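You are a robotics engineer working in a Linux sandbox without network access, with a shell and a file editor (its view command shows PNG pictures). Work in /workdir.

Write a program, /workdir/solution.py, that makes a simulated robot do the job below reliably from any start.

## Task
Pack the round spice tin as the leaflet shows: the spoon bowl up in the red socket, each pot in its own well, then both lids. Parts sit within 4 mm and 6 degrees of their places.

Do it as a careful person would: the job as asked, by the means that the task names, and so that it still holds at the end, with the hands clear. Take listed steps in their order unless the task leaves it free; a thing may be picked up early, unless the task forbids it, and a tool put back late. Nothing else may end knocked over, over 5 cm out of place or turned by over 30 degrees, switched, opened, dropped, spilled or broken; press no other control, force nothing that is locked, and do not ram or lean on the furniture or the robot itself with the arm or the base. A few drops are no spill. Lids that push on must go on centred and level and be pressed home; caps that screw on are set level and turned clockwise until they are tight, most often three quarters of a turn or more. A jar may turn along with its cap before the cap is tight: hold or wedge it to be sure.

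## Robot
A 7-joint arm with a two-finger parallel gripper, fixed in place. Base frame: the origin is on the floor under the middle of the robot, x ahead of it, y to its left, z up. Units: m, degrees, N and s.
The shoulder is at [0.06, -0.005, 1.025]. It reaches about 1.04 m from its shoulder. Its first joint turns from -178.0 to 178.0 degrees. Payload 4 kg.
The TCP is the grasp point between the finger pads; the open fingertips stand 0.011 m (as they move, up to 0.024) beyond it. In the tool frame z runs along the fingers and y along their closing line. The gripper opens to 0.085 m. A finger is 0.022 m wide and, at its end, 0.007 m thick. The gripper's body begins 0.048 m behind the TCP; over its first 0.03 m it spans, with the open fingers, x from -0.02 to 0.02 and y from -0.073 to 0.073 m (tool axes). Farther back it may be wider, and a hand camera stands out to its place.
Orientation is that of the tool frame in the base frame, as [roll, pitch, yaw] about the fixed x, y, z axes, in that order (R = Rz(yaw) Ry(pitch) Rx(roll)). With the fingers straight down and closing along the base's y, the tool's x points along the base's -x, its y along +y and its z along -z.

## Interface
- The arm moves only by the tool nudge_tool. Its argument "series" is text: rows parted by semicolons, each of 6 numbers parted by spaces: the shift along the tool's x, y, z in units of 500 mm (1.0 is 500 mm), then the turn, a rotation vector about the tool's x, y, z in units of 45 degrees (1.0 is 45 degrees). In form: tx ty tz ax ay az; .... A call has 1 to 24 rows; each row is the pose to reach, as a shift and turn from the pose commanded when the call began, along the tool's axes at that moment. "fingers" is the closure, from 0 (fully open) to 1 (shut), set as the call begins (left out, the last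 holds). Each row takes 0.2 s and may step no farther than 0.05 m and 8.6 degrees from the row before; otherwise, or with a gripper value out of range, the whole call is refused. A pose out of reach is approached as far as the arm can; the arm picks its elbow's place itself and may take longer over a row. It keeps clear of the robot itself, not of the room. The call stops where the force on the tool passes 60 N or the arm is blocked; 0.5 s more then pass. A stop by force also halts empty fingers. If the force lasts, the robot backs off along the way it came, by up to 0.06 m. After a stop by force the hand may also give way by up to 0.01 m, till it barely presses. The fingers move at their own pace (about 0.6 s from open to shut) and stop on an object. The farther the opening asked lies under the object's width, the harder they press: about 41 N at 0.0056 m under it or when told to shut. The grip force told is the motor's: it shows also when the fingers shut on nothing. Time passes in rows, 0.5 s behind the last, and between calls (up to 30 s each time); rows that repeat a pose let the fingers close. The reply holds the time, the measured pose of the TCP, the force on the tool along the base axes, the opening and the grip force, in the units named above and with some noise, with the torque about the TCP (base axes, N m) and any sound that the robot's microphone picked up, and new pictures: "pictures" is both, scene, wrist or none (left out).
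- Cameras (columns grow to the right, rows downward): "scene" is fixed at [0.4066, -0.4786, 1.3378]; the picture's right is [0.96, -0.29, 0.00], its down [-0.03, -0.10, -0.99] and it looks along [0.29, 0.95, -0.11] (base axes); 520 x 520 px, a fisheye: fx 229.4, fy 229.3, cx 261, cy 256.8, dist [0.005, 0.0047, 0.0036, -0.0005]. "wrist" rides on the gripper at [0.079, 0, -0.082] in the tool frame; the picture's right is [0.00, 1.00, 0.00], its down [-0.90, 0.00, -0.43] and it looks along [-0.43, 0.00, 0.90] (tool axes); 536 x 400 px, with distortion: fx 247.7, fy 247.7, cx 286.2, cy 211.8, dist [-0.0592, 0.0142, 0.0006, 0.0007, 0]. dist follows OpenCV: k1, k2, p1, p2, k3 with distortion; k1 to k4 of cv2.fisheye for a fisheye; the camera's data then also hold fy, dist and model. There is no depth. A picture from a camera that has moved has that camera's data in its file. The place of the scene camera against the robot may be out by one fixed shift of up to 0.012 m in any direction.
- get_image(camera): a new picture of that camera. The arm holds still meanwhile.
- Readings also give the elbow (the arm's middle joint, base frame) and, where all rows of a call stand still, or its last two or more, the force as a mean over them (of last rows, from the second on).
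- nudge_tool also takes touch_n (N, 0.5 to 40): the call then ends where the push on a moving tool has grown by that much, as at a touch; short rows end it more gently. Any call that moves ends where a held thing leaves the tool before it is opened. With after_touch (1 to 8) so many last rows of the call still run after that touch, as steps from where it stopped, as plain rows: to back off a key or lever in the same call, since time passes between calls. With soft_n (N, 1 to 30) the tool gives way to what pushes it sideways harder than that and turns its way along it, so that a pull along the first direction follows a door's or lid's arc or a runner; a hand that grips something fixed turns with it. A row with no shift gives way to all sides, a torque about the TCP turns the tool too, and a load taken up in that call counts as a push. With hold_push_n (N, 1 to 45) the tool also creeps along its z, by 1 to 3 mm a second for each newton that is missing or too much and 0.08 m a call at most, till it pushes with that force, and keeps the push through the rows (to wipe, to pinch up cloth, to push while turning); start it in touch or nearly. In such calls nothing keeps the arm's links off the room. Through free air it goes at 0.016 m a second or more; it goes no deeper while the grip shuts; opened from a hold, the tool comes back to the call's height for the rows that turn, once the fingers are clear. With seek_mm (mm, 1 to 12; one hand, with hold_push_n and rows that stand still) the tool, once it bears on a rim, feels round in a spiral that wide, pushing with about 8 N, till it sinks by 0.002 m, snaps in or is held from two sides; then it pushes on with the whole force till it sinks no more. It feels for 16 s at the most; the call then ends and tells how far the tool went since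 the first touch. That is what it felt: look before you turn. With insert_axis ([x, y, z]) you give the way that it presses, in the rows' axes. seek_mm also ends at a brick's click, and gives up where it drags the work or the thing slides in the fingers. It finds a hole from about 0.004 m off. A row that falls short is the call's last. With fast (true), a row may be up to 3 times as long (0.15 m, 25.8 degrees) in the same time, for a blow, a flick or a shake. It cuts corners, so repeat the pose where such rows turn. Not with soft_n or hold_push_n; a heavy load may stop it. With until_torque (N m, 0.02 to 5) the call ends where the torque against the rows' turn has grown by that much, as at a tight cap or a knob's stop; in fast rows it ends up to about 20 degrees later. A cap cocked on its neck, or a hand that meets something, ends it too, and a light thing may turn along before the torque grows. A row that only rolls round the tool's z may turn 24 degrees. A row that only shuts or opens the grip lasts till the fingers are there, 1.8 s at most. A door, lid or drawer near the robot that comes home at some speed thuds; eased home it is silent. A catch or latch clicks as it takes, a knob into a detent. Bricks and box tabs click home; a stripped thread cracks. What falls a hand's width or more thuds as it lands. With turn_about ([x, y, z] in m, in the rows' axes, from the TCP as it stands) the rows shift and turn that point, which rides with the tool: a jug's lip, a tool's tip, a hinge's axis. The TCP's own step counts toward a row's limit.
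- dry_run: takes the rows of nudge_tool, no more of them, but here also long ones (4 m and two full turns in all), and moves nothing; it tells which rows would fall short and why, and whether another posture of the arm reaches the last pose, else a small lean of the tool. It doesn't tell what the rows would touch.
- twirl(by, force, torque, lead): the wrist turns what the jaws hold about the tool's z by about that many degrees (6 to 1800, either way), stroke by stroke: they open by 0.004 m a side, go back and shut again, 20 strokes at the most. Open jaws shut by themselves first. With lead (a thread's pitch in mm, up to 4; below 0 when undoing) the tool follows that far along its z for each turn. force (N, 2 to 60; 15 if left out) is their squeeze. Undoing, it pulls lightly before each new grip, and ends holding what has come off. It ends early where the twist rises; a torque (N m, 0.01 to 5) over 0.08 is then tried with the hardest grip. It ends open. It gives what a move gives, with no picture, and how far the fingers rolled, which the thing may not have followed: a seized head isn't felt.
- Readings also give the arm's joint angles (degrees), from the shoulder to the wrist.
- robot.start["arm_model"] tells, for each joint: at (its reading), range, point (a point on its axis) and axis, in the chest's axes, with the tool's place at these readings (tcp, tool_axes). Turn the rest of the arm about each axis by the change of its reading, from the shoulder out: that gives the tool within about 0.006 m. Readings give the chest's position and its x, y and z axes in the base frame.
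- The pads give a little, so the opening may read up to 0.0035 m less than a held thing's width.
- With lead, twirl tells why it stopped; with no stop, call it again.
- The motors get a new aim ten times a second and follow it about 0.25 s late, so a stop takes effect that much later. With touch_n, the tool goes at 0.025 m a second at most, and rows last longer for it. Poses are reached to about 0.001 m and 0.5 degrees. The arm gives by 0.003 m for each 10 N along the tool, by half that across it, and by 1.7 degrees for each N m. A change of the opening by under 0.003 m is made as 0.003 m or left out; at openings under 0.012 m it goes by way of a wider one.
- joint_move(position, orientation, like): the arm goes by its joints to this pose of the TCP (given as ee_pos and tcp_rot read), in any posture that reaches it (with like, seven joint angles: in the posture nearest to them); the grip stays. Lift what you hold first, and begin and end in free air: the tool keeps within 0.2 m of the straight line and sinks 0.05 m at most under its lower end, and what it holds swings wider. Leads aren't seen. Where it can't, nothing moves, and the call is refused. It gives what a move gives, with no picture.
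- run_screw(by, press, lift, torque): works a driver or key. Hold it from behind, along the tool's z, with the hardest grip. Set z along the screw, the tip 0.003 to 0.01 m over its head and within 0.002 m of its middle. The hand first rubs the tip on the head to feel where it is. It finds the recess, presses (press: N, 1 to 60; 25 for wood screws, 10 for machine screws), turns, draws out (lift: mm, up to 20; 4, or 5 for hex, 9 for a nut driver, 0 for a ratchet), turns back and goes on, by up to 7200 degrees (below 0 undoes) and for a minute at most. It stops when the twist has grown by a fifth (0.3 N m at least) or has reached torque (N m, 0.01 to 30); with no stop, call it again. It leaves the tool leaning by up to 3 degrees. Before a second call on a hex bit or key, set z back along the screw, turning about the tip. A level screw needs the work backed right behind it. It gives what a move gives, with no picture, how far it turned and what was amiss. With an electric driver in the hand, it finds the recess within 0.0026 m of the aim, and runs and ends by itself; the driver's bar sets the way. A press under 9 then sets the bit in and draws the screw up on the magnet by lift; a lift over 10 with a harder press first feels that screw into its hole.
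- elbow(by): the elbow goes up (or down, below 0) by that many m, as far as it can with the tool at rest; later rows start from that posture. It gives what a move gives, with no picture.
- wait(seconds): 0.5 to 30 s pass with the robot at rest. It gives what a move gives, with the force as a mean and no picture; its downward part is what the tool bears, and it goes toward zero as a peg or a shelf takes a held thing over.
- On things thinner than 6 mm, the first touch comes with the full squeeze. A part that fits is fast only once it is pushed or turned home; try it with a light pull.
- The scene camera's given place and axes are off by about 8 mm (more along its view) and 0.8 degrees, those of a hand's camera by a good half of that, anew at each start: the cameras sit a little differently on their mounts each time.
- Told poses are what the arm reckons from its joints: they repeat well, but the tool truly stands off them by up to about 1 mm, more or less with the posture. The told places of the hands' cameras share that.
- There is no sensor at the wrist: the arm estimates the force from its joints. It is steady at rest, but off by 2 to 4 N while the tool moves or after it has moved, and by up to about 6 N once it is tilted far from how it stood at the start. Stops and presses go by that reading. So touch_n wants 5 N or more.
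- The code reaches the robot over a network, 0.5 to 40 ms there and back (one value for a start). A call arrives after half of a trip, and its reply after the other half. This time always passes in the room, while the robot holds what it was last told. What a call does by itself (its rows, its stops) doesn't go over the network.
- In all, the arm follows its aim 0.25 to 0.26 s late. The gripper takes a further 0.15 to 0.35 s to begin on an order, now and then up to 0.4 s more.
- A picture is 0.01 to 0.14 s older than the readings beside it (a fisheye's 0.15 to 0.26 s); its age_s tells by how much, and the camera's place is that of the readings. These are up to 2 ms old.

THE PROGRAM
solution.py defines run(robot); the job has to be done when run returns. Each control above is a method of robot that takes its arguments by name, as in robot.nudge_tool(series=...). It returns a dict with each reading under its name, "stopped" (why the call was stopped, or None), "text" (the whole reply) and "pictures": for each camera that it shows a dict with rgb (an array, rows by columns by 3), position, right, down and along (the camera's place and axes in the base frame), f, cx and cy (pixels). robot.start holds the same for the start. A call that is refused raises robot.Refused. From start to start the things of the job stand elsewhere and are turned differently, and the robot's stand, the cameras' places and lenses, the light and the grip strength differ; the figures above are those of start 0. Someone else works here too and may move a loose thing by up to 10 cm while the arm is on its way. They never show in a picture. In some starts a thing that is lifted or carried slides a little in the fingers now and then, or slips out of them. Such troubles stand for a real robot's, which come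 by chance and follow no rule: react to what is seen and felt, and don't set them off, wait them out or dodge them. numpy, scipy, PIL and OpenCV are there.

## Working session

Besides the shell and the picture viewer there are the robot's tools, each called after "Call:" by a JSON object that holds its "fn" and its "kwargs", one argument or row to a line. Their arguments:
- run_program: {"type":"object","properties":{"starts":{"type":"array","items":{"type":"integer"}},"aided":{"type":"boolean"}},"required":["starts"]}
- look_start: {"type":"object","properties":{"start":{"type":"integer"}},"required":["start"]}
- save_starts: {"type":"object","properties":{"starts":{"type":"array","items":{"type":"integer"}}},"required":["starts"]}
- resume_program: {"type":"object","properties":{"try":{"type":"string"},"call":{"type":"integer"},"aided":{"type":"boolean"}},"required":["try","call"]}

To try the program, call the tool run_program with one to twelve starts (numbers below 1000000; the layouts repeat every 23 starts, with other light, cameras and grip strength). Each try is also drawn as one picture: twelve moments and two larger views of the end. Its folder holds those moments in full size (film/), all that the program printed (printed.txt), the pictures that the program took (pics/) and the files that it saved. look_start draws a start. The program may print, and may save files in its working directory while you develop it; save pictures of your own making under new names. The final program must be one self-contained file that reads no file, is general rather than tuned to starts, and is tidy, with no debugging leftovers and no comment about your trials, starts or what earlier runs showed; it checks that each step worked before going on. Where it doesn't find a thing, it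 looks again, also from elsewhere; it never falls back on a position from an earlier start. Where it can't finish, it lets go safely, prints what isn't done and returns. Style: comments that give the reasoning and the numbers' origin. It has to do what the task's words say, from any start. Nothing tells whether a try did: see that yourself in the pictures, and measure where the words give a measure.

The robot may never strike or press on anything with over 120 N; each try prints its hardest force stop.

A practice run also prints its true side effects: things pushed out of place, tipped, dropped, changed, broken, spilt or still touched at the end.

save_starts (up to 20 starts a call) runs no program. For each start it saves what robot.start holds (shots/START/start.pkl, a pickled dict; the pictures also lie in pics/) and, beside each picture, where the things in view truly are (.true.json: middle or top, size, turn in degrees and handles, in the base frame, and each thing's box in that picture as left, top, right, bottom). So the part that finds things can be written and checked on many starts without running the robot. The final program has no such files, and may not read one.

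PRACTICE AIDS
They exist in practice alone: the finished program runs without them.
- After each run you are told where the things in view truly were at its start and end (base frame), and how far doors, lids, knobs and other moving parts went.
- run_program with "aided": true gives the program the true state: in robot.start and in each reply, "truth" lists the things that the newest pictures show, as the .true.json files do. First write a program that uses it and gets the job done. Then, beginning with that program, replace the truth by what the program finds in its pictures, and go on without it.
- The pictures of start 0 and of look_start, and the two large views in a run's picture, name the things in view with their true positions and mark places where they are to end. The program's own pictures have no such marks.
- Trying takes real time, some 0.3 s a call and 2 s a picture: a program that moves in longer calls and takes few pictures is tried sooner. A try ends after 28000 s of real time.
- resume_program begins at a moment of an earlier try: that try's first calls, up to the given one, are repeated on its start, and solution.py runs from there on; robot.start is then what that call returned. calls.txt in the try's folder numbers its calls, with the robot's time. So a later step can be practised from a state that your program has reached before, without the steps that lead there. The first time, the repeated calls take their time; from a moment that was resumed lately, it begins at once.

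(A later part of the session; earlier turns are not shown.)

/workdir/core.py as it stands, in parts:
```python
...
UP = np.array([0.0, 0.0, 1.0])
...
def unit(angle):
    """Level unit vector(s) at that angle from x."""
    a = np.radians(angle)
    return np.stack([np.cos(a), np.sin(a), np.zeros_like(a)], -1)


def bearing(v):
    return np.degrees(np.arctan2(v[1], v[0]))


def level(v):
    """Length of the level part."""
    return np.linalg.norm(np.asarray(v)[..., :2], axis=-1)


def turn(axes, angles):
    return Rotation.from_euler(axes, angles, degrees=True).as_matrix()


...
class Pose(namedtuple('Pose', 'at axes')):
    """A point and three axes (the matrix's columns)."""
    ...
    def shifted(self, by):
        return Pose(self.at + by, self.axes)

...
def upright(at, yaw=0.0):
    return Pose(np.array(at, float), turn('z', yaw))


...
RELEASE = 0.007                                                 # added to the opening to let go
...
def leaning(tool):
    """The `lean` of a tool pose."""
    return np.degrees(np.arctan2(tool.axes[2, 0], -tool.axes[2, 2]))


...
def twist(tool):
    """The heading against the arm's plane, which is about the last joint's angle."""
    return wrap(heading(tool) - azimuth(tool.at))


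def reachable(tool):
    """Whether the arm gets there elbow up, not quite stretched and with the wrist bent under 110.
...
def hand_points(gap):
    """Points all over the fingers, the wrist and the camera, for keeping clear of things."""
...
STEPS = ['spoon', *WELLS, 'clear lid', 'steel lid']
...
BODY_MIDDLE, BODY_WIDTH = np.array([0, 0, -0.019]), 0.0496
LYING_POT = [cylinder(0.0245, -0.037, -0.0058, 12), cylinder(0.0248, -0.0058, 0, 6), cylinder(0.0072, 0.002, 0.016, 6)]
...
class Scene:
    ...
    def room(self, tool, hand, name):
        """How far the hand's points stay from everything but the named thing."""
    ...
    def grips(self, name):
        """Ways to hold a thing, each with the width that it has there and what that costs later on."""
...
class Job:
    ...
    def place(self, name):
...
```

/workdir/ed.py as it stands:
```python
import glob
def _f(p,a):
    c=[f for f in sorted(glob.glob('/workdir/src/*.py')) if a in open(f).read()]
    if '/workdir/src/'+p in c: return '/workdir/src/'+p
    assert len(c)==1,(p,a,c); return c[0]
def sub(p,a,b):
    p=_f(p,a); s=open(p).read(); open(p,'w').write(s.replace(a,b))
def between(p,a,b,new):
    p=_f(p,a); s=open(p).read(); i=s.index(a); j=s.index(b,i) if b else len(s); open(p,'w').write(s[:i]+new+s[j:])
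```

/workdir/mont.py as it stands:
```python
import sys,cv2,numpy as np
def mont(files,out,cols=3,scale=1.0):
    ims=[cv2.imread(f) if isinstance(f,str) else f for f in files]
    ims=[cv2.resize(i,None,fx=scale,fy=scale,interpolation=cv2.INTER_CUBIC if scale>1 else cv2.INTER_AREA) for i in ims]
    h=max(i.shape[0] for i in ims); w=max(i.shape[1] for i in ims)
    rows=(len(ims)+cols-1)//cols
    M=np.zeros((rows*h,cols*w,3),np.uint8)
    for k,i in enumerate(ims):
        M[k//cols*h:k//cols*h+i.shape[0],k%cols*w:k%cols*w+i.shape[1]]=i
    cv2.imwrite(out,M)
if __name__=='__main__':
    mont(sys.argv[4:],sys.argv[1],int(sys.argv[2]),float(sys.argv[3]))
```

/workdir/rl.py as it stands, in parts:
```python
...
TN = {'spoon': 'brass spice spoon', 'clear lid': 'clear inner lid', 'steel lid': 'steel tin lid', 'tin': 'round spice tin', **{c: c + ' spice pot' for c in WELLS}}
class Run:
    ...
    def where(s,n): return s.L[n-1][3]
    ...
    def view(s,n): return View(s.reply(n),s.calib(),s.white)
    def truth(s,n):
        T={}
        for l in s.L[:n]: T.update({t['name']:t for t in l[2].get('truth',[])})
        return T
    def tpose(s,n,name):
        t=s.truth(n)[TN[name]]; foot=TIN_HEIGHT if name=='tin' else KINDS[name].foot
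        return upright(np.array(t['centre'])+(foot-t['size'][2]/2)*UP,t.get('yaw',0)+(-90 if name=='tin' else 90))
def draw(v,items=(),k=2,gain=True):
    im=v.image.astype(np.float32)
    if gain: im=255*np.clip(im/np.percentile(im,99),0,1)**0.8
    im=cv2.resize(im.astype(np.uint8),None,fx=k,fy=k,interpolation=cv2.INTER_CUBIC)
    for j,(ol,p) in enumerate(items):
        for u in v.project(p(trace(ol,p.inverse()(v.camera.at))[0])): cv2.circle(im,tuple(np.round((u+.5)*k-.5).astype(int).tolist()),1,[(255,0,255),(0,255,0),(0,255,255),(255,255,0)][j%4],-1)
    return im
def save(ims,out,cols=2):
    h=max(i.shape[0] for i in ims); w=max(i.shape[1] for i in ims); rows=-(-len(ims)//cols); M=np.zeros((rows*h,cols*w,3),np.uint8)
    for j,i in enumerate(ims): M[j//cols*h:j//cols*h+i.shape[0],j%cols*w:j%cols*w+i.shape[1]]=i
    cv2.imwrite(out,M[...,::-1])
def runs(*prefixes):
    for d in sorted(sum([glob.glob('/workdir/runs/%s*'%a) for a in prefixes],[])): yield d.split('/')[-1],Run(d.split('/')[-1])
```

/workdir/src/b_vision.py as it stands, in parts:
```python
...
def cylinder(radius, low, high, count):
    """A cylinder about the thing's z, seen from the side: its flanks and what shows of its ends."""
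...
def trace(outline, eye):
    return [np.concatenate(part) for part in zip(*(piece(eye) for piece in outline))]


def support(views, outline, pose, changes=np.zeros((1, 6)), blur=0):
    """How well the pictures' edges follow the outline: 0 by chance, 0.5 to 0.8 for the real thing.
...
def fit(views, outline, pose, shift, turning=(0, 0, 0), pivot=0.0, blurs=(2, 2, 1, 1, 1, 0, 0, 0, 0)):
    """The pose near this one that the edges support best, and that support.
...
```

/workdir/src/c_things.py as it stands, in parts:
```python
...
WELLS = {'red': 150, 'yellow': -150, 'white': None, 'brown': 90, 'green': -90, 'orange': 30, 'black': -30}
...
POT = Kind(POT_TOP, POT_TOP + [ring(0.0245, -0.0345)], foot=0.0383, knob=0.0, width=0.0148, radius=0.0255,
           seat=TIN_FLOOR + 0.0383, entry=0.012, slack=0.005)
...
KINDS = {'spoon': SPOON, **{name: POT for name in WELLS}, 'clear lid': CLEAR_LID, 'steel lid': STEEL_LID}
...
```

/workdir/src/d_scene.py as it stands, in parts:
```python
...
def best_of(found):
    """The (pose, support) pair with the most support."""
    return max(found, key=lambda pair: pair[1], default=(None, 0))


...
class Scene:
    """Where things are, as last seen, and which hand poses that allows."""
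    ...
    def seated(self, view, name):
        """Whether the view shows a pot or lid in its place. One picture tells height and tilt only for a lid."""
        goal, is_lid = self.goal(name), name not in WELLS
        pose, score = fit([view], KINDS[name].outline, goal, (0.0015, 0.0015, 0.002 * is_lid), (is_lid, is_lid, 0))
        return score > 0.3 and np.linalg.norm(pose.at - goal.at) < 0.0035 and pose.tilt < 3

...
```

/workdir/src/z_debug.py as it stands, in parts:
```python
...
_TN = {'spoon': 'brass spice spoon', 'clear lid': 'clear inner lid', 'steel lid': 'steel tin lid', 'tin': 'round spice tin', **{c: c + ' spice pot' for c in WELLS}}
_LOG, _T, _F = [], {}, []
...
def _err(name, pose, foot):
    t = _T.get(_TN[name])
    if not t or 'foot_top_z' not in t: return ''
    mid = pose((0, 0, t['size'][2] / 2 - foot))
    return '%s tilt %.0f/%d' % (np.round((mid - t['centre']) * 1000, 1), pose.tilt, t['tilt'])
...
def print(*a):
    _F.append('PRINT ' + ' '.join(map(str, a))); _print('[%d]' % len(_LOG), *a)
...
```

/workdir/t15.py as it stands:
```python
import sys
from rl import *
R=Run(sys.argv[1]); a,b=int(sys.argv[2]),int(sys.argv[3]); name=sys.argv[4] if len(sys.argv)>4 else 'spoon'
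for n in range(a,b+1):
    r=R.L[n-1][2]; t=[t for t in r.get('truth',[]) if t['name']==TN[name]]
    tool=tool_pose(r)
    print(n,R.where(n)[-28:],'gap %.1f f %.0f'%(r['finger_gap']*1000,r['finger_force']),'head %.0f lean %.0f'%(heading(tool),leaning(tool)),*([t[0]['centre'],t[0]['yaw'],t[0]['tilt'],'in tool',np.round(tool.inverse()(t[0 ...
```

View /workdir/v/a.png

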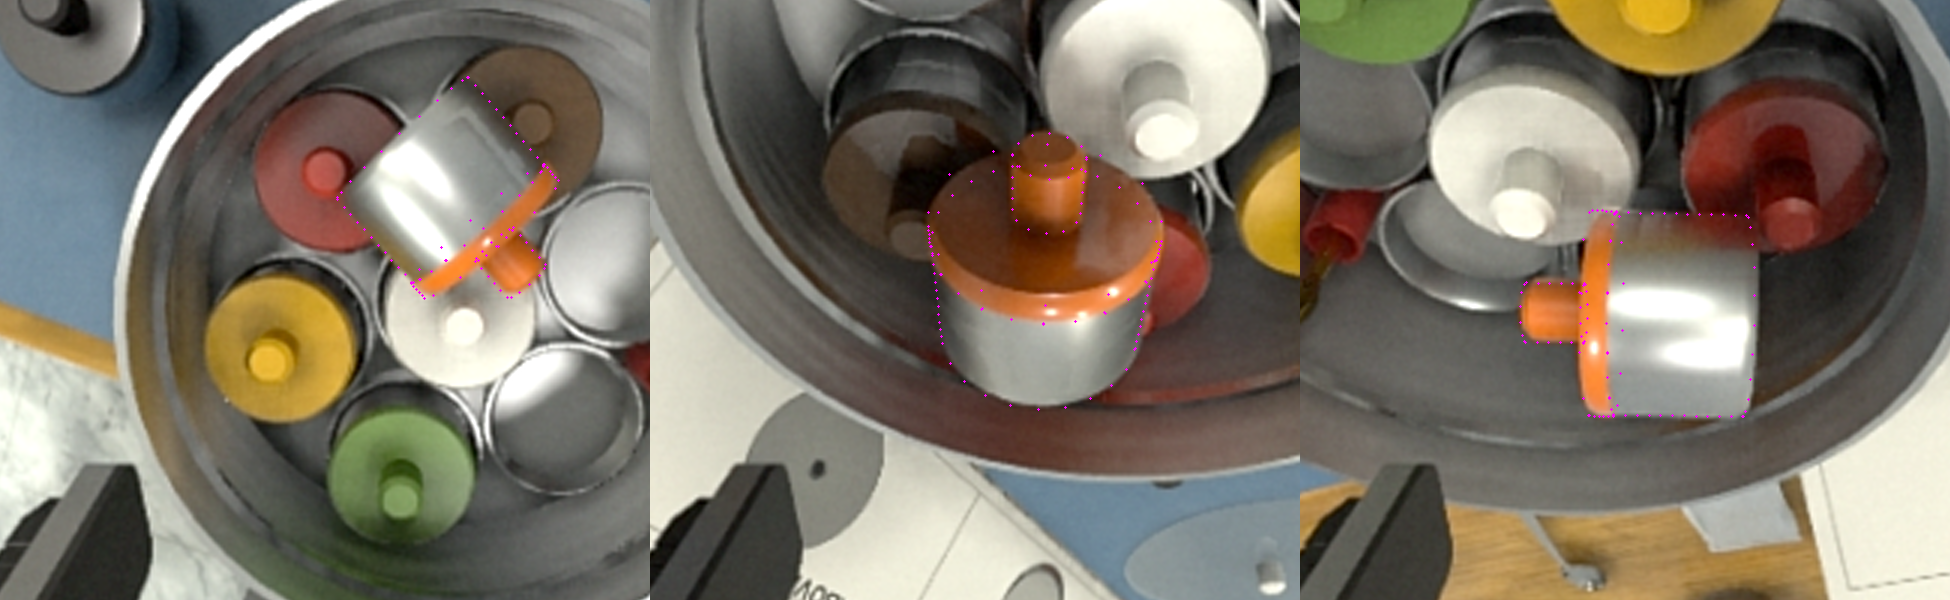

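```bash
cd /workdir && cat > t36.py <<'E'
import sys,time
from rl import *
from scipy.optimize import minimize
def rounded(radius, z, facing, fillet, count):
    normals = unit(np.arange(count) * 360.0 / count)
    centres, ways = (radius - fillet) * normals + (z - facing * fillet) * UP, np.cross(UP, normals)
    def piece(eye):
        out = np.cross(ways, eye - centres)
        out /= np.linalg.norm(out, axis=1, keepdims=True) * np.sign(out[:, 2:] * facing + 1e-9)
        shown = (out * normals).sum(1) > -0.05
        return (centres + fillet * out)[shown], ways[shown]
    return piece
def flanks(radius, low, high, count):
    def piece(eye):
        grazed = unit(bearing(eye) + np.degrees(np.arccos(min(radius / level(eye), 1))) * np.array([1, -1]))
        return np.concatenate([radius * grazed + z * UP for z in np.linspace(low, high, count)]), np.tile(UP, (2 * count, 1))
    return piece
def seam(radius,z,count):
    normals = unit(np.arange(count) * 360.0 / count)
    def piece(eye):
        s=normals[normals@eye>radius-1e-9]
        return radius*s+z*UP, np.cross(UP,s)
    return piece
def model(x):
    R,Rb,seamz,base,fl,fb,rk,zk,fk,top=x/1000
    return [rounded(R,top,1,fl,48),seam(R,seamz,48),flanks(Rb,base+0.003,seamz-0.001,14),rounded(Rb,base,-1,fb,48),flanks(rk,0.003,zk-0.002,6),rounded(rk,zk,1,fk,16)]
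R=Run('026_start26')
vs=[R.view(n) for n in (121,122,124)]
c=np.array([0.605,0.188,0.855]); A=turn('zyz',(180,90,243)); p=Pose(c+A@np.array([0,0,0.011]),A)
S=[(vs,fit(vs,LYING_POT,p,0.0015,(4,4,0),-0.02)[0],(2,2,0))]
for nm,name,a in (('026_start30','yellow',63),('026_start35','green',109),('020_start2','white',72),('020_start21','red',38),('020_start13','black',127)):
    R=Run(nm); ns=[n for n in R.pics if n>a][:3]; S.append(([R.view(n) for n in ns],R.tpose(ns[0],name),(0,0,0)))
x=np.array([24.8,24.3,-6.5,-38.3,2,2,7.2,16,1.5,0.0])
names='R Rb seam base fl fb rk zk fk top'.split()
for it in range(3):
    S=[(vs,fit(vs,model(x),p,(0.0007,0.0007,0.0007*(t[0]>0)),t,-0.02,blurs=(1,0,0,0,0))[0],t) for vs,p,t in S]
    for k in range(len(x)):
        tr=x[k]+np.arange(-1.5,1.6,0.25)
        sc=[np.mean([support(vs,model(np.r_[x[:k],v,x[k+1:]]),p)[0] for vs,p,t in S]) for v in tr]
        x[k]=tr[np.argmax(sc)]
    print(dict(zip(names,x.round(2).tolist())),np.round([support(vs,model(x),p)[0] for vs,p,t in S],2))
for vs,p,t in S: print(np.round([support(vs,[o],p)[0] for o in model(x)],2), np.round(support(vs,LYING_POT,p),2))
save([draw(v,[(model(x),S[0][1])],k=3)[300:900,450:1100] for v in S[0][0]],'v/a.png',3)
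E
python t36.py
```

```text
{'R': 25.3, 'Rb': 24.55, 'seam': -6.5, 'base': -38.05, 'fl': 2.5, 'fb': 2.25, 'rk': 7.45, 'zk': 16.0, 'fk': 1.25, 'top': 0.0} [0.49 0.48 0.44 0.48 0.43 0.39]
{'R': 25.3, 'Rb': 24.55, 'seam': -6.5, 'base': -38.05, 'fl': 2.5, 'fb': 2.25, 'rk': 7.45, 'zk': 16.0, 'fk': 1.0, 'top': 0.0} [0.5  0.48 0.44 0.49 0.43 0.4 ]
{'R': 25.3, 'Rb': 24.55, 'seam': -6.5, 'base': -38.3, 'fl': 2.25, 'fb': 2.75, 'rk': 7.45, 'zk': 16.0, 'fk': 1.0, 'top': 0.0} [0.49 0.48 0.44 0.49 0.43 0.4 ]
[0.53 0.52 0.43 0.5  0.5  0.49] [0.32]Traceback (most recent call last):
  File "/workdir/t36.py", line 42, in <module>
    for vs,p,t in S: print(np.round([support(vs,[o],p)[0] for o in model(x)],2), np.round(support(vs,LYING_POT,p),2))
                                     ~~~~~~~^^^^^^^^^^
  File "/workdir/core.py", line 358, in support
    field = cv2.remap(view.field(blur), pixels.astype(np.float32), None, cv2.INTER_LINEAR)
cv2.error: OpenCV(4.12.0) /io/opencv/modules/imgproc/src/imgwarp.cpp:1703: error: (-215:Assertion failed) !_map1.empty() in function 'remap'
```

View /workdir/v/a.png

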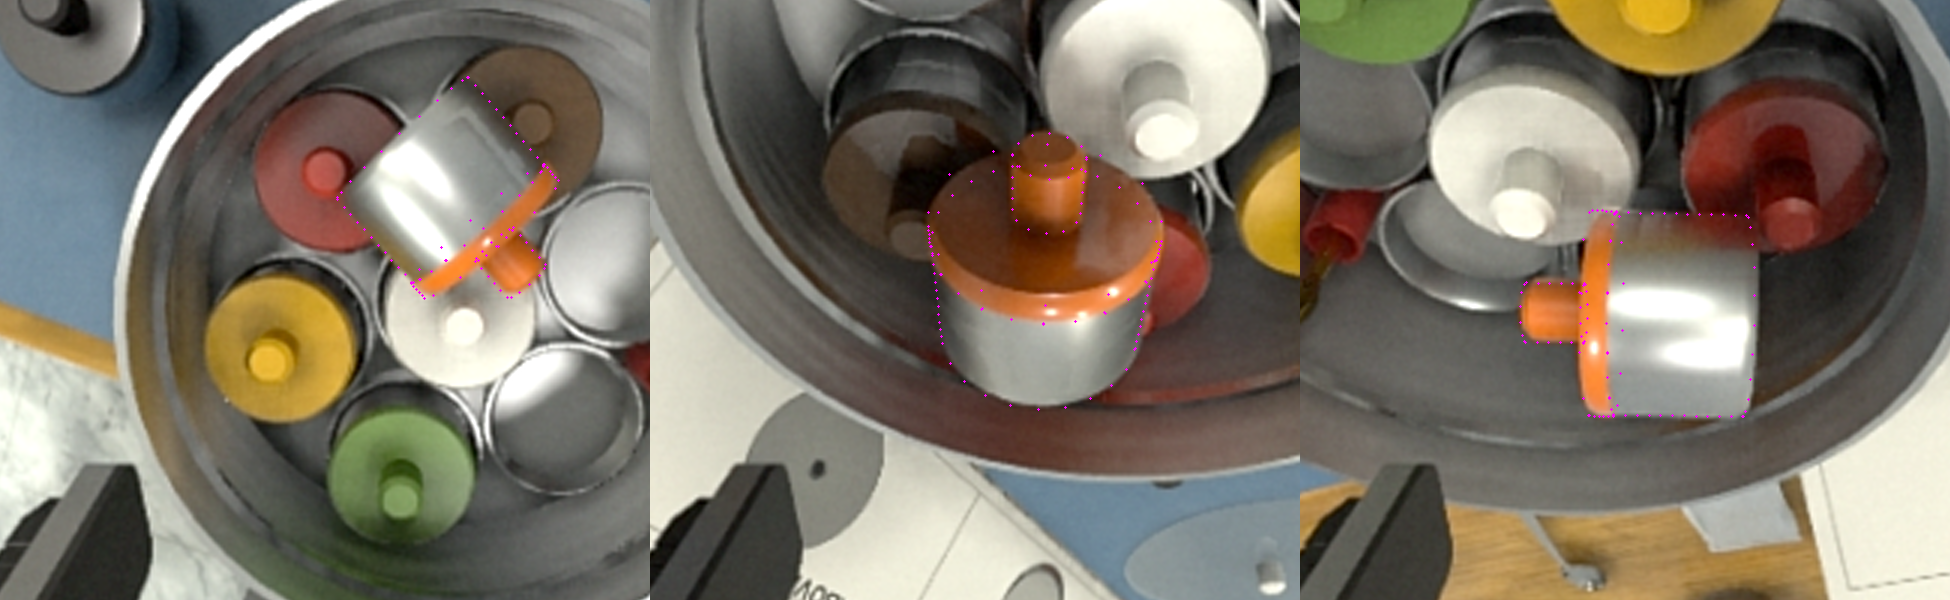

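```bash
cd /workdir && cat > /tmp/e.py <<'E'
from ed import *
between('b_vision.py', "def cylinder(", "def trace(", '''def cylinder(radius, low, high, fillet, count):
    """The silhouette of a cylinder about the thing's z whose edges are rounded by `fillet`."""
    normals = unit(np.arange(3 * count) * 120.0 / count)
    ways = np.cross(UP, normals)

    def piece(eye):
        grazed = unit(bearing(eye) + np.degrees(np.arccos(min(radius / level(eye), 1))) * np.array([1, -1]))
        parts = [(radius * grazed + z * UP, [UP, UP]) for z in np.linspace(low + fillet, high - fillet, count)]
        for z, end in ((low + fillet, -1), (high - fillet, 1)):
            cores = (radius - fillet) * normals + z * UP
            out = np.cross(ways, eye - cores)
            out /= np.linalg.norm(out, axis=1, keepdims=True) * np.where(out[:, 2:] * end > 0, 1, -1)
            shown = (out * normals).sum(1) > 0
            parts.append(((cores + fillet * out)[shown], ways[shown]))
        return [np.concatenate(part) for part in zip(*parts)]
    return piece


def seam(radius, z):
    """A line round a cylinder, as far as it faces the eye."""
    normals = unit(np.arange(0.0, 360, 7.5))

    def piece(eye):
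        shown = normals[normals @ eye > radius]
        return radius * shown + z * UP, np.cross(UP, shown)
    return piece


''')
between('c_things.py', "LYING_POT =", "\n\n# The spoon's rest", "LYING_POT = [cylinder(0.0248, -0.0383, 0, 0.0023, 14), seam(0.0253, -0.0065), cylinder(0.0074, 0, 0.016, 0.001, 6)]")
between('d_scene.py', "    def seated(self", "    # ------------------------------------------------------------------------------ choosing", '''    def seated(self, view, name):
        """Whether the view shows a pot or lid in its place. One picture tells height and tilt only for a lid.

        An empty well is as round as a pot, so the knob has to show: it scores over 0.2, a well under.
        """
        goal, outline, is_lid = self.goal(name), KINDS[name].outline, name not in WELLS
        knob = outline[-1:]
        pose, score = fit([view], outline + 2 * knob, goal, (0.0015, 0.0015, 0.002 * is_lid), (is_lid, is_lid, 0))
        return (min(score, support([view], knob, pose)[0] + 0.05) > 0.25
                and np.linalg.norm(pose.at - goal.at) < 0.0035 and pose.tilt < 3)

''')
E
PYTHONPATH=. python /tmp/e.py && cat >> x_pot.py <<'E'
_ff = Scene.find_fallen
def _oracle(s, views, name, area):
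    if name not in WELLS: return _ff(s, views, name, area)
    t = _T[_TN[name]]; c = np.array(t['centre']); best = []
    for side in range(0, 360, 5):
        A = turn('zyz', (180, t['tilt'], side)); p = Pose(c + A @ np.array([0, 0, 0.011]), A)
        best.append((p, support(views, LYING_POT, p, blur=1)[0]))
    p, sc = fit(views, LYING_POT, best_of(best)[0], 0.001, (3, 3, 0), -0.02)
    _F.append('   oracle %s %.2f %s' % (name, sc, _err(name, p, POT.foot)))
    return {name: p}
Scene.find_fallen = _oracle
E
./mk.sh x_pot.py && cat > t37.py <<'E'
from rl import *
R=Run('026_start26')
vs=[R.view(n) for n in (121,122,124)]
c=np.array([0.605,0.188,0.855]); A=turn('zyz',(180,90,243)); p=Pose(c+A@np.array([0,0,0.011]),A)
print(fit(vs,LYING_POT,p,0.0015,(4,4,0),-0.02)[1])
# lids with the new seated test
for nm,R in runs('026'):
    for name in ('clear lid','steel lid'):
        ns=[n for n in R.pics if R.where(n).startswith('check>look_down')]
        if len(ns)<2: continue
        n=ns[0] if name=='clear lid' else ns[-1]
        v=R.view(n); sc=Scene(); sc.tin=R.tpose(n,'tin'); ol=KINDS[name].outline
        p,s=fit([v],ol+2*ol[-1:],sc.goal(name),(0.0015,0.0015,0.002),(1,1,0))
        print(nm[4:],name[:2],'%.2f %.2f'%(s,support([v],ol[-1:],p)[0]),np.round(1000*(p.at-sc.goal(name).at),1),round(p.tilt,1),end=' | ')
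    print()
E
python t37.py
```

```text
1397 core.py
0.4494913279946168

start27 cl 0.75 0.58 [ 0.   1.1 -2.1] 1.0 | start27 st 0.81 0.91 [ 0.1 -0.2 -1.1] 0.1 | 
start28 cl 0.73 0.53 [-1.2 -0.1 -2. ] 1.1 | start28 st 0.81 0.91 [-1.1 -1.1 -1.4] 0.1 | 
start29 cl 0.74 0.57 [ 0.1 -0.1 -0.8] 0.9 | start29 st 0.79 0.90 [-1.2 -0.7 -0.1] 0.1 | 
start30 cl 0.72 0.57 [ 0.5  0.8 -0.8] 1.0 | start30 st 0.73 0.83 [ 0.8 -0.9 -0.2] 0.1 | 
start31 cl 0.74 0.58 [ 1.3  0.7 -0.5] 1.1 | start31 st 0.78 0.88 [2.6 0.3 0.1] 0.1 | 
start32 cl 0.75 0.55 [ 0.4  0.1 -1. ] 0.8 | start32 st 0.83 0.96 [-0.8 -0.5  0.5] 0.2 | 
start33 cl 0.74 0.62 [2.2 0.3 0.7] 0.8 | start33 st 0.74 0.85 [0.3 0.2 2. ] 0.1 | 
start34 cl 0.73 0.56 [-0.5  0.7 -0.7] 1.1 | start34 st 0.78 0.86 [-0.1 -0.4 -0.2] 0.0 | 
start35 cl 0.73 0.62 [0.8 1.4 2. ] 1.0 | start35 st 0.71 0.81 [1.  0.3 2.7] 0.1 | 

start37 cl 0.69 0.50 [-0.4  1.3 -1. ] 0.5 | start37 st 0.76 0.86 [-2.  -0.3 -0.7] 0.1 | 
```

```bash
cd /workdir && cat > /tmp/e.py <<'E'
from ed import *
sub('d_scene.py', "(min(score, support([view], knob, pose)[0] + 0.05) > 0.25", "(score > 0.25 and support([view], knob, pose)[0] > 0.2")
E
PYTHONPATH=. python /tmp/e.py && ./mk.sh x_pot.py
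```

```text
1397 core.py
```

Call:
{"fn": "run_program", "kwargs": {
  "starts": [3,4,9,13],
  "aided": true
}}

```text
start 3: the program ran to its end; ended at 363 s after 126 calls; force stops 0; side effects: none; picture: runs/027_start3/film.png
truly, at the start (base frame, m): round spice tin middle [0.573, 0.175, 0.832], turned 3.0 degrees; white spice pot middle [0.692, 0.329, 0.816], turned -90.0 degrees; yellow spice pot middle [0.528, 0.02, 0.816], turned -95.0 degrees; red spice pot middle [0.548, 0.406, 0.816], turned -90.0 degrees; green spice pot middle [0.544, 0.329, 0.816], turned -90.0 degrees; brown spice pot middle [0.688, 0.406, 0.816], turned -90.0 degrees; black spice pot middle [0.618, 0.324, 0.816], turned -90.0 degrees; orange spice pot middle [0.618, 0.401, 0.816], turned -90.0 degrees; brass spice spoon middle [0.668, 0.021, 0.822], turned -90.0 degrees; clear inner lid middle [0.618, 0.554, 0.798], turned -90.0 degrees; steel tin lid middle [0.603, -0.206, 0.807], turned 106.0 degrees; spoon rest middle [0.668, 0.022, 0.8], turned -90.0 degrees
truly, at the end (base frame, m): round spice tin middle [0.573, 0.175, 0.832], turned 3.0 degrees; white spice pot middle [0.549, 0.111, 0.828], turned -128.0 degrees; yellow spice pot middle [0.54, 0.227, 0.82], turned -166.0 degrees; red spice pot middle [0.601, 0.229, 0.82], turned -31.0 degrees; green spice pot middle [0.544, 0.329, 0.816], turned -90.0 degrees; brown spice pot middle [0.688, 0.406, 0.816], turned -90.0 degrees; black spice pot middle [0.618, 0.324, 0.816], turned -90.0 degrees; orange spice pot middle [0.618, 0.401, 0.816], turned -90.0 degrees; brass spice spoon middle [0.577, 0.096, 0.822], turned 3.0 degrees; clear inner lid middle [0.618, 0.554, 0.798], turned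 -90.0 degrees; steel tin lid middle [0.603, -0.206, 0.807], turned 106.0 degrees; long blue board middle [0.618, 0.194, 0.784], turned -90.0 degrees; spoon rest middle [0.668, 0.022, 0.8], turned -90.0 degrees; foil sachet middle [0.859, 0.11, 0.784], turned -99.0 degrees; teaspoon middle [0.845, -0.01, 0.787], turned -8.0 degrees; spice leaflet middle [0.83, 0.39, 0.913], turned -90.0 degrees
truly, parts that move: kettle switch turns from 0 (shut) to 14 (open) degrees: -0 at the start, -0 to -0 on the way, -0 at the end
[39] fell red r 47 z 43 tilt 0
[72] fell yellow r 41 z 43 tilt 0
[101] fell white r 69 z 39 tilt 54
[110] white there was no room or reach for the hand
[114] white there was no room or reach for the hand
[118] white there was no room or reach for the hand
[122] white there was no room or reach for the hand
[126] white there was no room or reach for the hand
[126] FAILED white

start 4: the program ran to its end; ended at 340 s after 119 calls; force stops 0; side effects: none; picture: runs/027_start4/film.png
truly, at the start (base frame, m): round spice tin middle [0.668, 0.024, 0.832], turned -90.0 degrees; white spice pot middle [0.742, 0.179, 0.816], turned -90.0 degrees; yellow spice pot middle [0.568, -0.119, 0.816], turned 16.0 degrees; red spice pot middle [0.598, 0.256, 0.816], turned -90.0 degrees; green spice pot middle [0.594, 0.179, 0.816], turned -90.0 degrees; brown spice pot middle [0.738, 0.256, 0.816], turned -90.0 degrees; black spice pot middle [0.668, 0.174, 0.816], turned -90.0 degrees; orange spice pot middle [0.668, 0.251, 0.816], turned -90.0 degrees; brass spice spoon middle [0.718, -0.129, 0.822], turned -90.0 degrees; clear inner lid middle [0.668, 0.404, 0.798], turned -90.0 degrees; steel tin lid middle [0.644, -0.339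, 0.807], turned -71.0 degrees; spoon rest middle [0.718, -0.128, 0.8], turned -90.0 degrees; long blue board middle [0.668, 0.044, 0.784], turned -90.0 degrees
truly, at the end (base frame, m): round spice tin middle [0.665, 0.024, 0.832], turned -90.0 degrees; white spice pot middle [0.742, 0.179, 0.816], turned -90.0 degrees; yellow spice pot middle [0.704, 0.045, 0.826], turned 25.0 degrees; red spice pot middle [0.717, -0.008, 0.82], turned -162.0 degrees; green spice pot middle [0.594, 0.179, 0.816], turned -90.0 degrees; brown spice pot middle [0.738, 0.256, 0.816], turned -90.0 degrees; black spice pot middle [0.668, 0.174, 0.816], turned -90.0 degrees; orange spice pot middle [0.668, 0.251, 0.816], turned -90.0 degrees; brass spice spoon middle [0.585, 0.024, 0.822], turned 179.0 degrees; clear inner lid middle [0.668, 0.404, 0.798], turned -90.0 degrees; steel tin lid middle [0.644, -0.339, 0.807], turned -71.0 degrees; long blue board middle [0.668, 0.044, 0.784], turned -90.0 degrees; spoon rest middle [0.718, -0.128, 0.8], turned -90.0 degrees; spice leaflet middle [0.88, 0.24, 0.913], turned -90.0 degrees; foil sachet middle [0.909, -0.041, 0.784], turned -99.0 degrees; tear strip middle [0.949, -0.047, 0.784], turned -99.0 degrees
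[49] fell red r 41 z 43 tilt 0
[80] yellow it slipped out of the fingers
[98] fell yellow r 45 z 37 tilt 64
[107] yellow there was no room or reach for the hand
[111] yellow there was no room or reach for the hand
[115] yellow there was no room or reach for the hand
[119] yellow there was no room or reach for the hand
[119] FAILED yellow

start 9: the program ran to its end; ended at 209 s after 64 calls; force stops 0; side effects: none; picture: runs/027_start9/film.png
truly, at the start (base frame, m): round spice tin middle [0.568, 0.174, 0.832], turned -90.0 degrees; white spice pot middle [0.642, 0.329, 0.816], turned -90.0 degrees; yellow spice pot middle [0.518, 0.022, 0.816], turned -90.0 degrees; red spice pot middle [0.474, 0.432, 0.816], turned -170.0 degrees; green spice pot middle [0.471, 0.324, 0.816], turned -81.0 degrees; brown spice pot middle [0.638, 0.406, 0.816], turned -90.0 degrees; black spice pot middle [0.724, 0.069, 0.807], turned -159.0 degrees; orange spice pot middle [0.568, 0.401, 0.816], turned -90.0 degrees; clear inner lid middle [0.568, 0.554, 0.798], turned -90.0 degrees; steel tin lid middle [0.552, -0.219, 0.807], turned -92.0 degrees; long blue board middle [0.568, 0.194, 0.784], turned -90.0 degrees; spoon rest middle [0.618, 0.022, 0.8], turned -90.0 degrees
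truly, at the end (base frame, m): round spice tin middle [0.568, 0.175, 0.832], turned -90.0 degrees; white spice pot middle [0.642, 0.329, 0.816], turned -90.0 degrees; yellow spice pot middle [0.518, 0.022, 0.816], turned -90.0 degrees; red spice pot middle [0.562, 0.241, 0.818], turned -128.0 degrees; green spice pot middle [0.471, 0.324, 0.816], turned -81.0 degrees; brown spice pot middle [0.638, 0.406, 0.816], turned -90.0 degrees; black spice pot middle [0.724, 0.069, 0.807], turned -159.0 degrees; orange spice pot middle [0.568, 0.401, 0.816], turned -90.0 degrees; clear inner lid middle [0.568, 0.554, 0.798], turned -90.0 degrees; steel tin lid middle [0.552, -0.219, 0.807], turned -92.0 degrees; long blue board middle [0.568, 0.194, 0.784], turned -90.0 degrees; spoon rest middle [0.618, 0.022, 0.8], turned -90.0 degrees; spice leaflet middle [0.78, 0.39, 0.913], turned -90.0 degrees; foil sachet middle [0.809, 0.11, 0.784], turned -99.0 degrees; teaspoon middle [0.795, -0.01, 0.787], turned -8.0 degrees
[39] fell red r 66 z 29 tilt 89
[48] red there was no room or reach for the hand
[52] red there was no room or reach for the hand
[56] red there was no room or reach for the hand
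[60] red there was no room or reach for the hand
[64] red there was no room or reach for the hand
[64] FAILED red

start 13: the program ran to its end; ended at 343 s after 117 calls; force stops 0; side effects: st turmeric on the floor; picture: runs/027_start13/film.png
truly, at the start (base frame, m): round spice tin middle [0.568, 0.224, 0.832], turned -90.0 degrees; white spice pot middle [0.642, 0.379, 0.816], turned -90.0 degrees; yellow spice pot middle [0.673, 0.087, 0.816], turned 7.0 degrees; red spice pot middle [0.471, 0.454, 0.816], turned 60.0 degrees; green spice pot middle [0.47, 0.365, 0.816], turned -176.0 degrees; brown spice pot middle [0.638, 0.456, 0.816], turned -90.0 degrees; black spice pot middle [0.568, 0.374, 0.816], turned -90.0 degrees; orange spice pot middle [0.568, 0.451, 0.816], turned -90.0 degrees; brass spice spoon middle [0.618, 0.071, 0.822], turned -90.0 degrees; clear inner lid middle [0.568, 0.604, 0.798], turned -90.0 degrees; steel tin lid middle [0.529, -0.095, 0.807], turned 129.0 degrees
truly, at the end (base frame, m): round spice tin middle [0.568, 0.224, 0.832], turned -90.0 degrees; white spice pot middle [0.642, 0.379, 0.816], turned -90.0 degrees; red spice pot middle [0.621, 0.193, 0.82], turned -46.0 degrees; green spice pot middle [0.47, 0.365, 0.816], turned -176.0 degrees; brown spice pot middle [0.638, 0.456, 0.816], turned -90.0 degrees; black spice pot middle [0.568, 0.374, 0.816], turned -90.0 degrees; orange spice pot middle [0.568, 0.451, 0.816], turned -90.0 degrees; brass spice spoon middle [0.489, 0.224, 0.822], turned -89.0 degrees; clear inner lid middle [0.568, 0.604, 0.798], turned -90.0 degrees; steel tin lid middle [0.529, -0.095, 0.807], turned 129.0 degrees; spice leaflet middle [0.78, 0.44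, 0.913], turned -90.0 degrees; long blue board middle [0.568, 0.244, 0.784], turned -90.0 degrees
truly, parts that move: kettle lid turns from 0 (shut) to 82 (open) degrees: -0 at the start, -0 to -0 on the way, -0 at the end
[39] fell red r 34 z 43 tilt 0
[54] red it slipped out of the fingers
[83] fell yellow r 59 z 41 tilt 88
[103] set yellow 0
[107] yellow there is no way there
[111] yellow there is no way there
[114] yellow there is no way there
[117] yellow there is no way there
[117] FAILED yellow
```

```bash
cd /workdir && python - <<'E'
from rl import *
ims=[]
for nm,a in (('027_start3',102),('027_start4',99),('027_start9',40),('027_start13',84)):
    R=Run(nm); ns=[n for n in R.pics if n>a and 'locate' in R.where(n)]
    ns=[n for n in ns if 'look_down' in R.where(n)]
    ims.append(draw(R.view(ns[1] if nm!='027_start13' else ns[0]),k=2)[50:650,250:850])
save(ims,'v/a.png',4)
E
grep -E "oracle|plan_grasp" runs/027_start*/full.txt | grep -E "oracle" | awk 'NR%3==1' | cut -c1-120; python t15.py 027_start13 92 104 yellow
```

```text
runs/027_start13/full.txt:   oracle yellow 0.38 [ 0.2 -0.8 -0. ] tilt 88/88
runs/027_start13/full.txt:   oracle yellow 0.00 [0.  0.  0.2] tilt 0/0
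runs/027_start3/full.txt:   oracle white 0.19 [ 0.5 -0.2  0.7] tilt 53/54
runs/027_start3/full.txt:   oracle white 0.31 [ 0.9 -0.1 -0.6] tilt 54/54
runs/027_start4/full.txt:   oracle yellow 0.42 [0.4 0.3 0. ] tilt 63/64
runs/027_start4/full.txt:   oracle yellow 0.47 [0.2 0.3 0.6] tilt 63/64
runs/027_start9/full.txt:   oracle red 0.26 [0.2 0.7 0.3] tilt 89/89
runs/027_start9/full.txt:   oracle red 0.26 [-0.1  0.9  0.2] tilt 89/89
92 pick>locate>move gap 85.2 f 0 head 162 lean -25 [0.597, 0.275, 0.83] -26.0 88 in tool [ 16.6  11.3 110.3]
93 pick>move gap 36.4 f 0 head -10 lean -19 [0.597, 0.275, 0.83] -26.0 88 in tool [ 54.4 -21.3 100.2]
94 pick>move gap 36.4 f 0 head 240 lean -15 [0.597, 0.275, 0.83] -26.0 88 in tool [  2.5   0.2 121.6]
95 pick>move gap 36.4 f 0 head 241 lean -15 [0.597, 0.275, 0.83] -26.0 88 in tool [-15.2   0.9  63.5]
96 pick>move gap 36.4 f 0 head 240 lean -14 [0.597, 0.275, 0.83] -26.0 88 in tool [-17.3   0.8  56.1]
97 pick>feel gap 36.4 f 0 head 240 lean -14 [0.597, 0.275, 0.83] -26.0 88 in tool [-26.    0.9  19.4]
98 pick>grip>fingers gap 14.4 f 24 head 240 lean -14 [0.597, 0.275, 0.83] -28.0 88 in tool [-25.7   0.6  20.6]
99 pick>lift>move gap 14.4 f 23 head 240 lean -14 [0.597, 0.275, 0.935] -27.0 88 in tool [-26.  -0.  20.]
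100 stand_pot>put_down>move gap 14.4 f 24 head 45 lean 43 [0.466, 0.449, 0.926] -173.0 31 in tool [-25.8  -1.   20.1]
101 stand_pot>put_down>feel gap 14.4 f 24 head 45 lean 43 [0.466, 0.448, 0.824] -174.0 33 in tool [-26.3  -0.   19.4]
102 _pot>put_down>let_go>fingers gap 28.4 f 0 head 45 lean 43 [-0.828, 0.436, 0.034] -11.0 175 in tool [-1242.7  -903.6   -32.2]
103 ot>put_down>let_go>lift>move gap 28.4 f 0 head 45 lean 43 [-1.319, 0.436, 0.028] -169.0 0 in tool [-1548.3 -1248.4  -217.8]
104 pick>locate>look_down>move gap 84.8 f 0 head 48 lean 13 [-1.319, 0.436, 0.028] -169.0 0 in tool [-1332.1 -1330.7   655.2]
```

View /workdir/v/a.png

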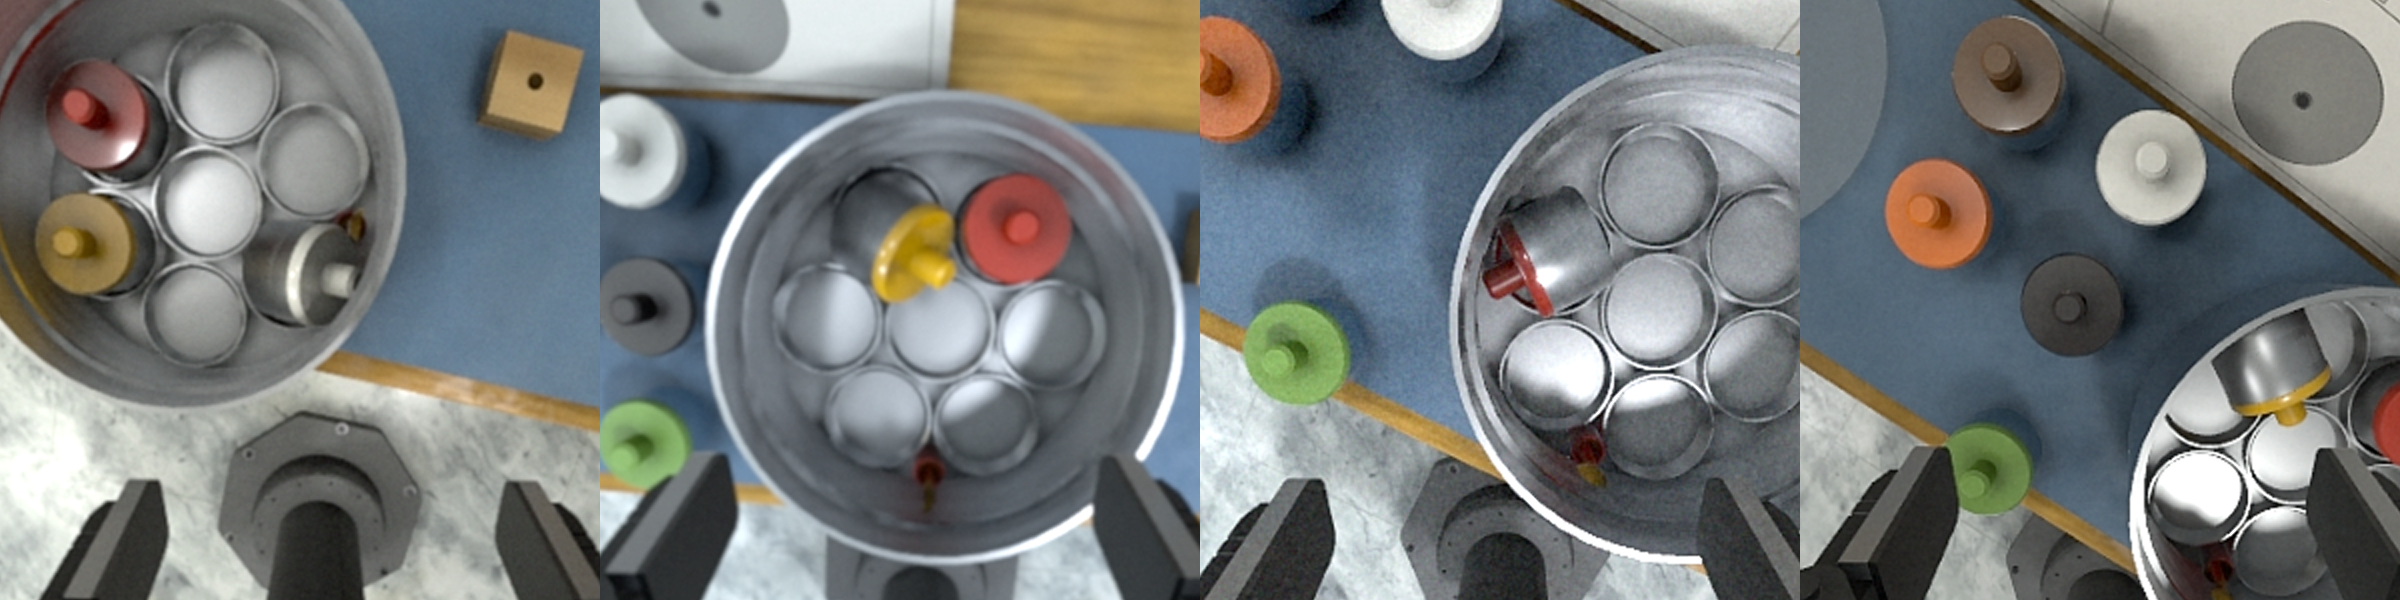

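```bash
cd /workdir && cat > t38.py <<'E'
import sys
from rl import *
def state(nm,n,name):
    R=Run(nm); sc=Scene(); sc.tin=R.tpose(n,'tin'); sc.leaflet=upright((sc.tin.at[0]+0.15,sc.tin.at[1]+0.216,0.78))
    T=R.truth(n)
    for k in STEPS:
        if k!=name and TN[k] in T: sc.poses[k]=R.tpose(n,k)
    ns=[m for m in R.pics if m<=n][-3:]; vs=[R.view(m) for m in ns]
    t=T[TN[name]]; c=np.array(t['centre']); best=[]
    for side in range(0,360,5):
        A=turn('zyz',(180,t['tilt'],side)); p=Pose(c+A@np.array([0,0,0.011]),A); best.append((p,support(vs,LYING_POT,p,blur=1)[0]))
    sc.poses[name]=best_of(best)[0]
    return sc
if __name__=='__main__':
  for nm,n,name in (('027_start4',107,'yellow'),('027_start3',110,'white'),('027_start9',48,'red'),('026_start26',124,'orange')):
    sc=state(nm,n,name); p=sc.poses[name]; print(nm,'tilt %.0f heading %.0f'%(p.tilt,bearing(p.axes[:,2])))
    for w in (POT.width,BODY_WIDTH):
        print('  ',w,[('%.0f'%leaning(g),'%.1f'%(1000*sc.room(p@g,hand_points(w+RELEASE),name)),'%.0f'%twist(p@g),'R' if reachable(p@g) else '-') for g,ww,c in sc.grips(name) if ww==w and leaning(g)>0])
E
python t38.py
```

```text
027_start4 tilt 64 heading -120
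   0.0148 [('19', '0.0', '-122', 'R'), ('34', '0.0', '-122', 'R'), ('49', '0.0', '-122', 'R'), ('64', '0.0', '-123', 'R'), ('79', '0.0', '-123', 'R'), ('94', '0.0', '-123', '-')]
   0.0496 [('19', '0.0', '-124', 'R'), ('34', '0.0', '-125', 'R'), ('49', '0.0', '-125', 'R'), ('64', '0.0', '-125', 'R'), ('79', '0.0', '-125', 'R'), ('94', '0.0', '-125', '-')]
027_start3 tilt 54 heading -85
   0.0148 [('9', '0.0', '-95', 'R'), ('24', '0.0', '-95', 'R'), ('39', '0.0', '-95', 'R'), ('54', '0.0', '-96', 'R'), ('69', '0.0', '-96', 'R'), ('84', '0.0', '-97', 'R')]
   0.0496 [('9', '0.0', '-98', 'R'), ('24', '0.0', '-98', 'R'), ('39', '0.0', '-99', 'R'), ('54', '0.0', '-99', 'R'), ('69', '0.0', '-99', 'R'), ('84', '0.0', '-100', 'R')]
027_start9 tilt 89 heading 145
   0.0148 [('44', '0.0', '115', 'R'), ('59', '0.0', '116', 'R'), ('74', '0.0', '116', 'R'), ('89', '0.0', '117', 'R')]
   0.0496 [('44', '0.0', '119', 'R'), ('59', '0.0', '119', 'R'), ('74', '0.0', '119', 'R'), ('89', '0.0', '120', 'R'), ('104', '0.0', '120', 'R'), ('119', '0.0', '120', 'R')]
026_start26 tilt 91 heading -115
   0.0148 [('46', '0.0', '-132', 'R'), ('61', '0.0', '-132', 'R'), ('76', '0.0', '-132', 'R'), ('91', '0.0', '-133', 'R')]
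   0.0496 [('46', '0.0', '-135', 'R'), ('61', '0.0', '-135', 'R'), ('76', '0.0', '-135', 'R'), ('91', '0.0', '-135', 'R'), ('106', '0.0', '-135', 'R'), ('121', '0.0', '-135', 'R')]
```

```bash
cd /workdir && cat > t39.py <<'E'
from t38 import *
for nm,n,name in (('027_start4',107,'yellow'),('026_start26',124,'orange'),('027_start3',110,'white'),('027_start9',48,'red')):
    sc=state(nm,n,name); p=sc.poses[name]; allp=dict(sc.poses); print(nm,'at',np.round(1000*(p.at-sc.tin.at)))
    for g,w,c in sc.grips(name):
        if abs(abs(leaning(g))-p.tilt)>31 or leaning(g)<0: continue
        h=hand_points(w+RELEASE); sc.poses={}; o='  w%.0f L%.0f tin %.1f'%(w*1000,leaning(g),1000*sc.room(p@g,h,name))
        far=Scene(); far.tin=sc.tin.shifted(np.array([1,0,0])); far.leaflet=sc.leaflet
        for k in allp:
            far.poses={k:allp[k]}; r=far.room(p@g,h,name)
            if r<0.004: o+=' %s %.1f'%(k,1000*r)
        print(o)
    sc.poses=allp
E
python t39.py
```

```text
027_start4 at [ 34.  12. -44.]
  w50 L34 tin 0.0 red 2.9
  w15 L34 tin 0.0 red 0.0
  w50 L49 tin 0.0
  w15 L49 tin 19.1 red 0.0
  w50 L64 tin 0.0
  w15 L64 tin 19.2 red 0.0
  w50 L79 tin 0.0
  w15 L79 tin 10.7 red 0.0
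  w50 L94 tin 0.0
  w15 L94 tin 2.7 red 0.0
026_start26 at [ 27.   3. -20.]
  w50 L61 tin 3.7 brown 0.0
  w15 L61 tin 4.3 white 0.0
  w50 L76 tin 14.2 brown 0.0
  w15 L76 tin 25.0 white 0.0
  w50 L91 tin 12.3 brown 0.0
  w15 L91 tin 29.4 white 0.0
  w50 L106 tin 6.2 brown 0.0
  w50 L121 tin 0.0 brown 0.0
027_start3 at [-23. -73. -40.]
  w50 L24 tin 0.0 spoon 0.0
  w15 L24 tin 0.0 spoon 0.2
  w50 L39 tin 0.0 spoon 0.0
  w15 L39 tin 0.0 spoon 0.3
  w50 L54 tin 0.0 spoon 0.7
  w15 L54 tin 0.0 spoon 1.0
  w50 L69 tin 0.0 spoon 2.1
  w15 L69 tin 0.0 spoon 0.0
  w50 L84 tin 0.0 spoon 1.2
  w15 L84 tin 0.0 spoon 0.0
027_start9 at [-15.  72. -57.]
  w50 L59 tin 0.0
  w15 L59 tin 0.0
  w50 L74 tin 0.0
  w15 L74 tin 0.0
  w50 L89 tin 0.0
  w15 L89 tin 0.0
  w50 L104 tin 0.0
  w50 L119 tin 0.0
```

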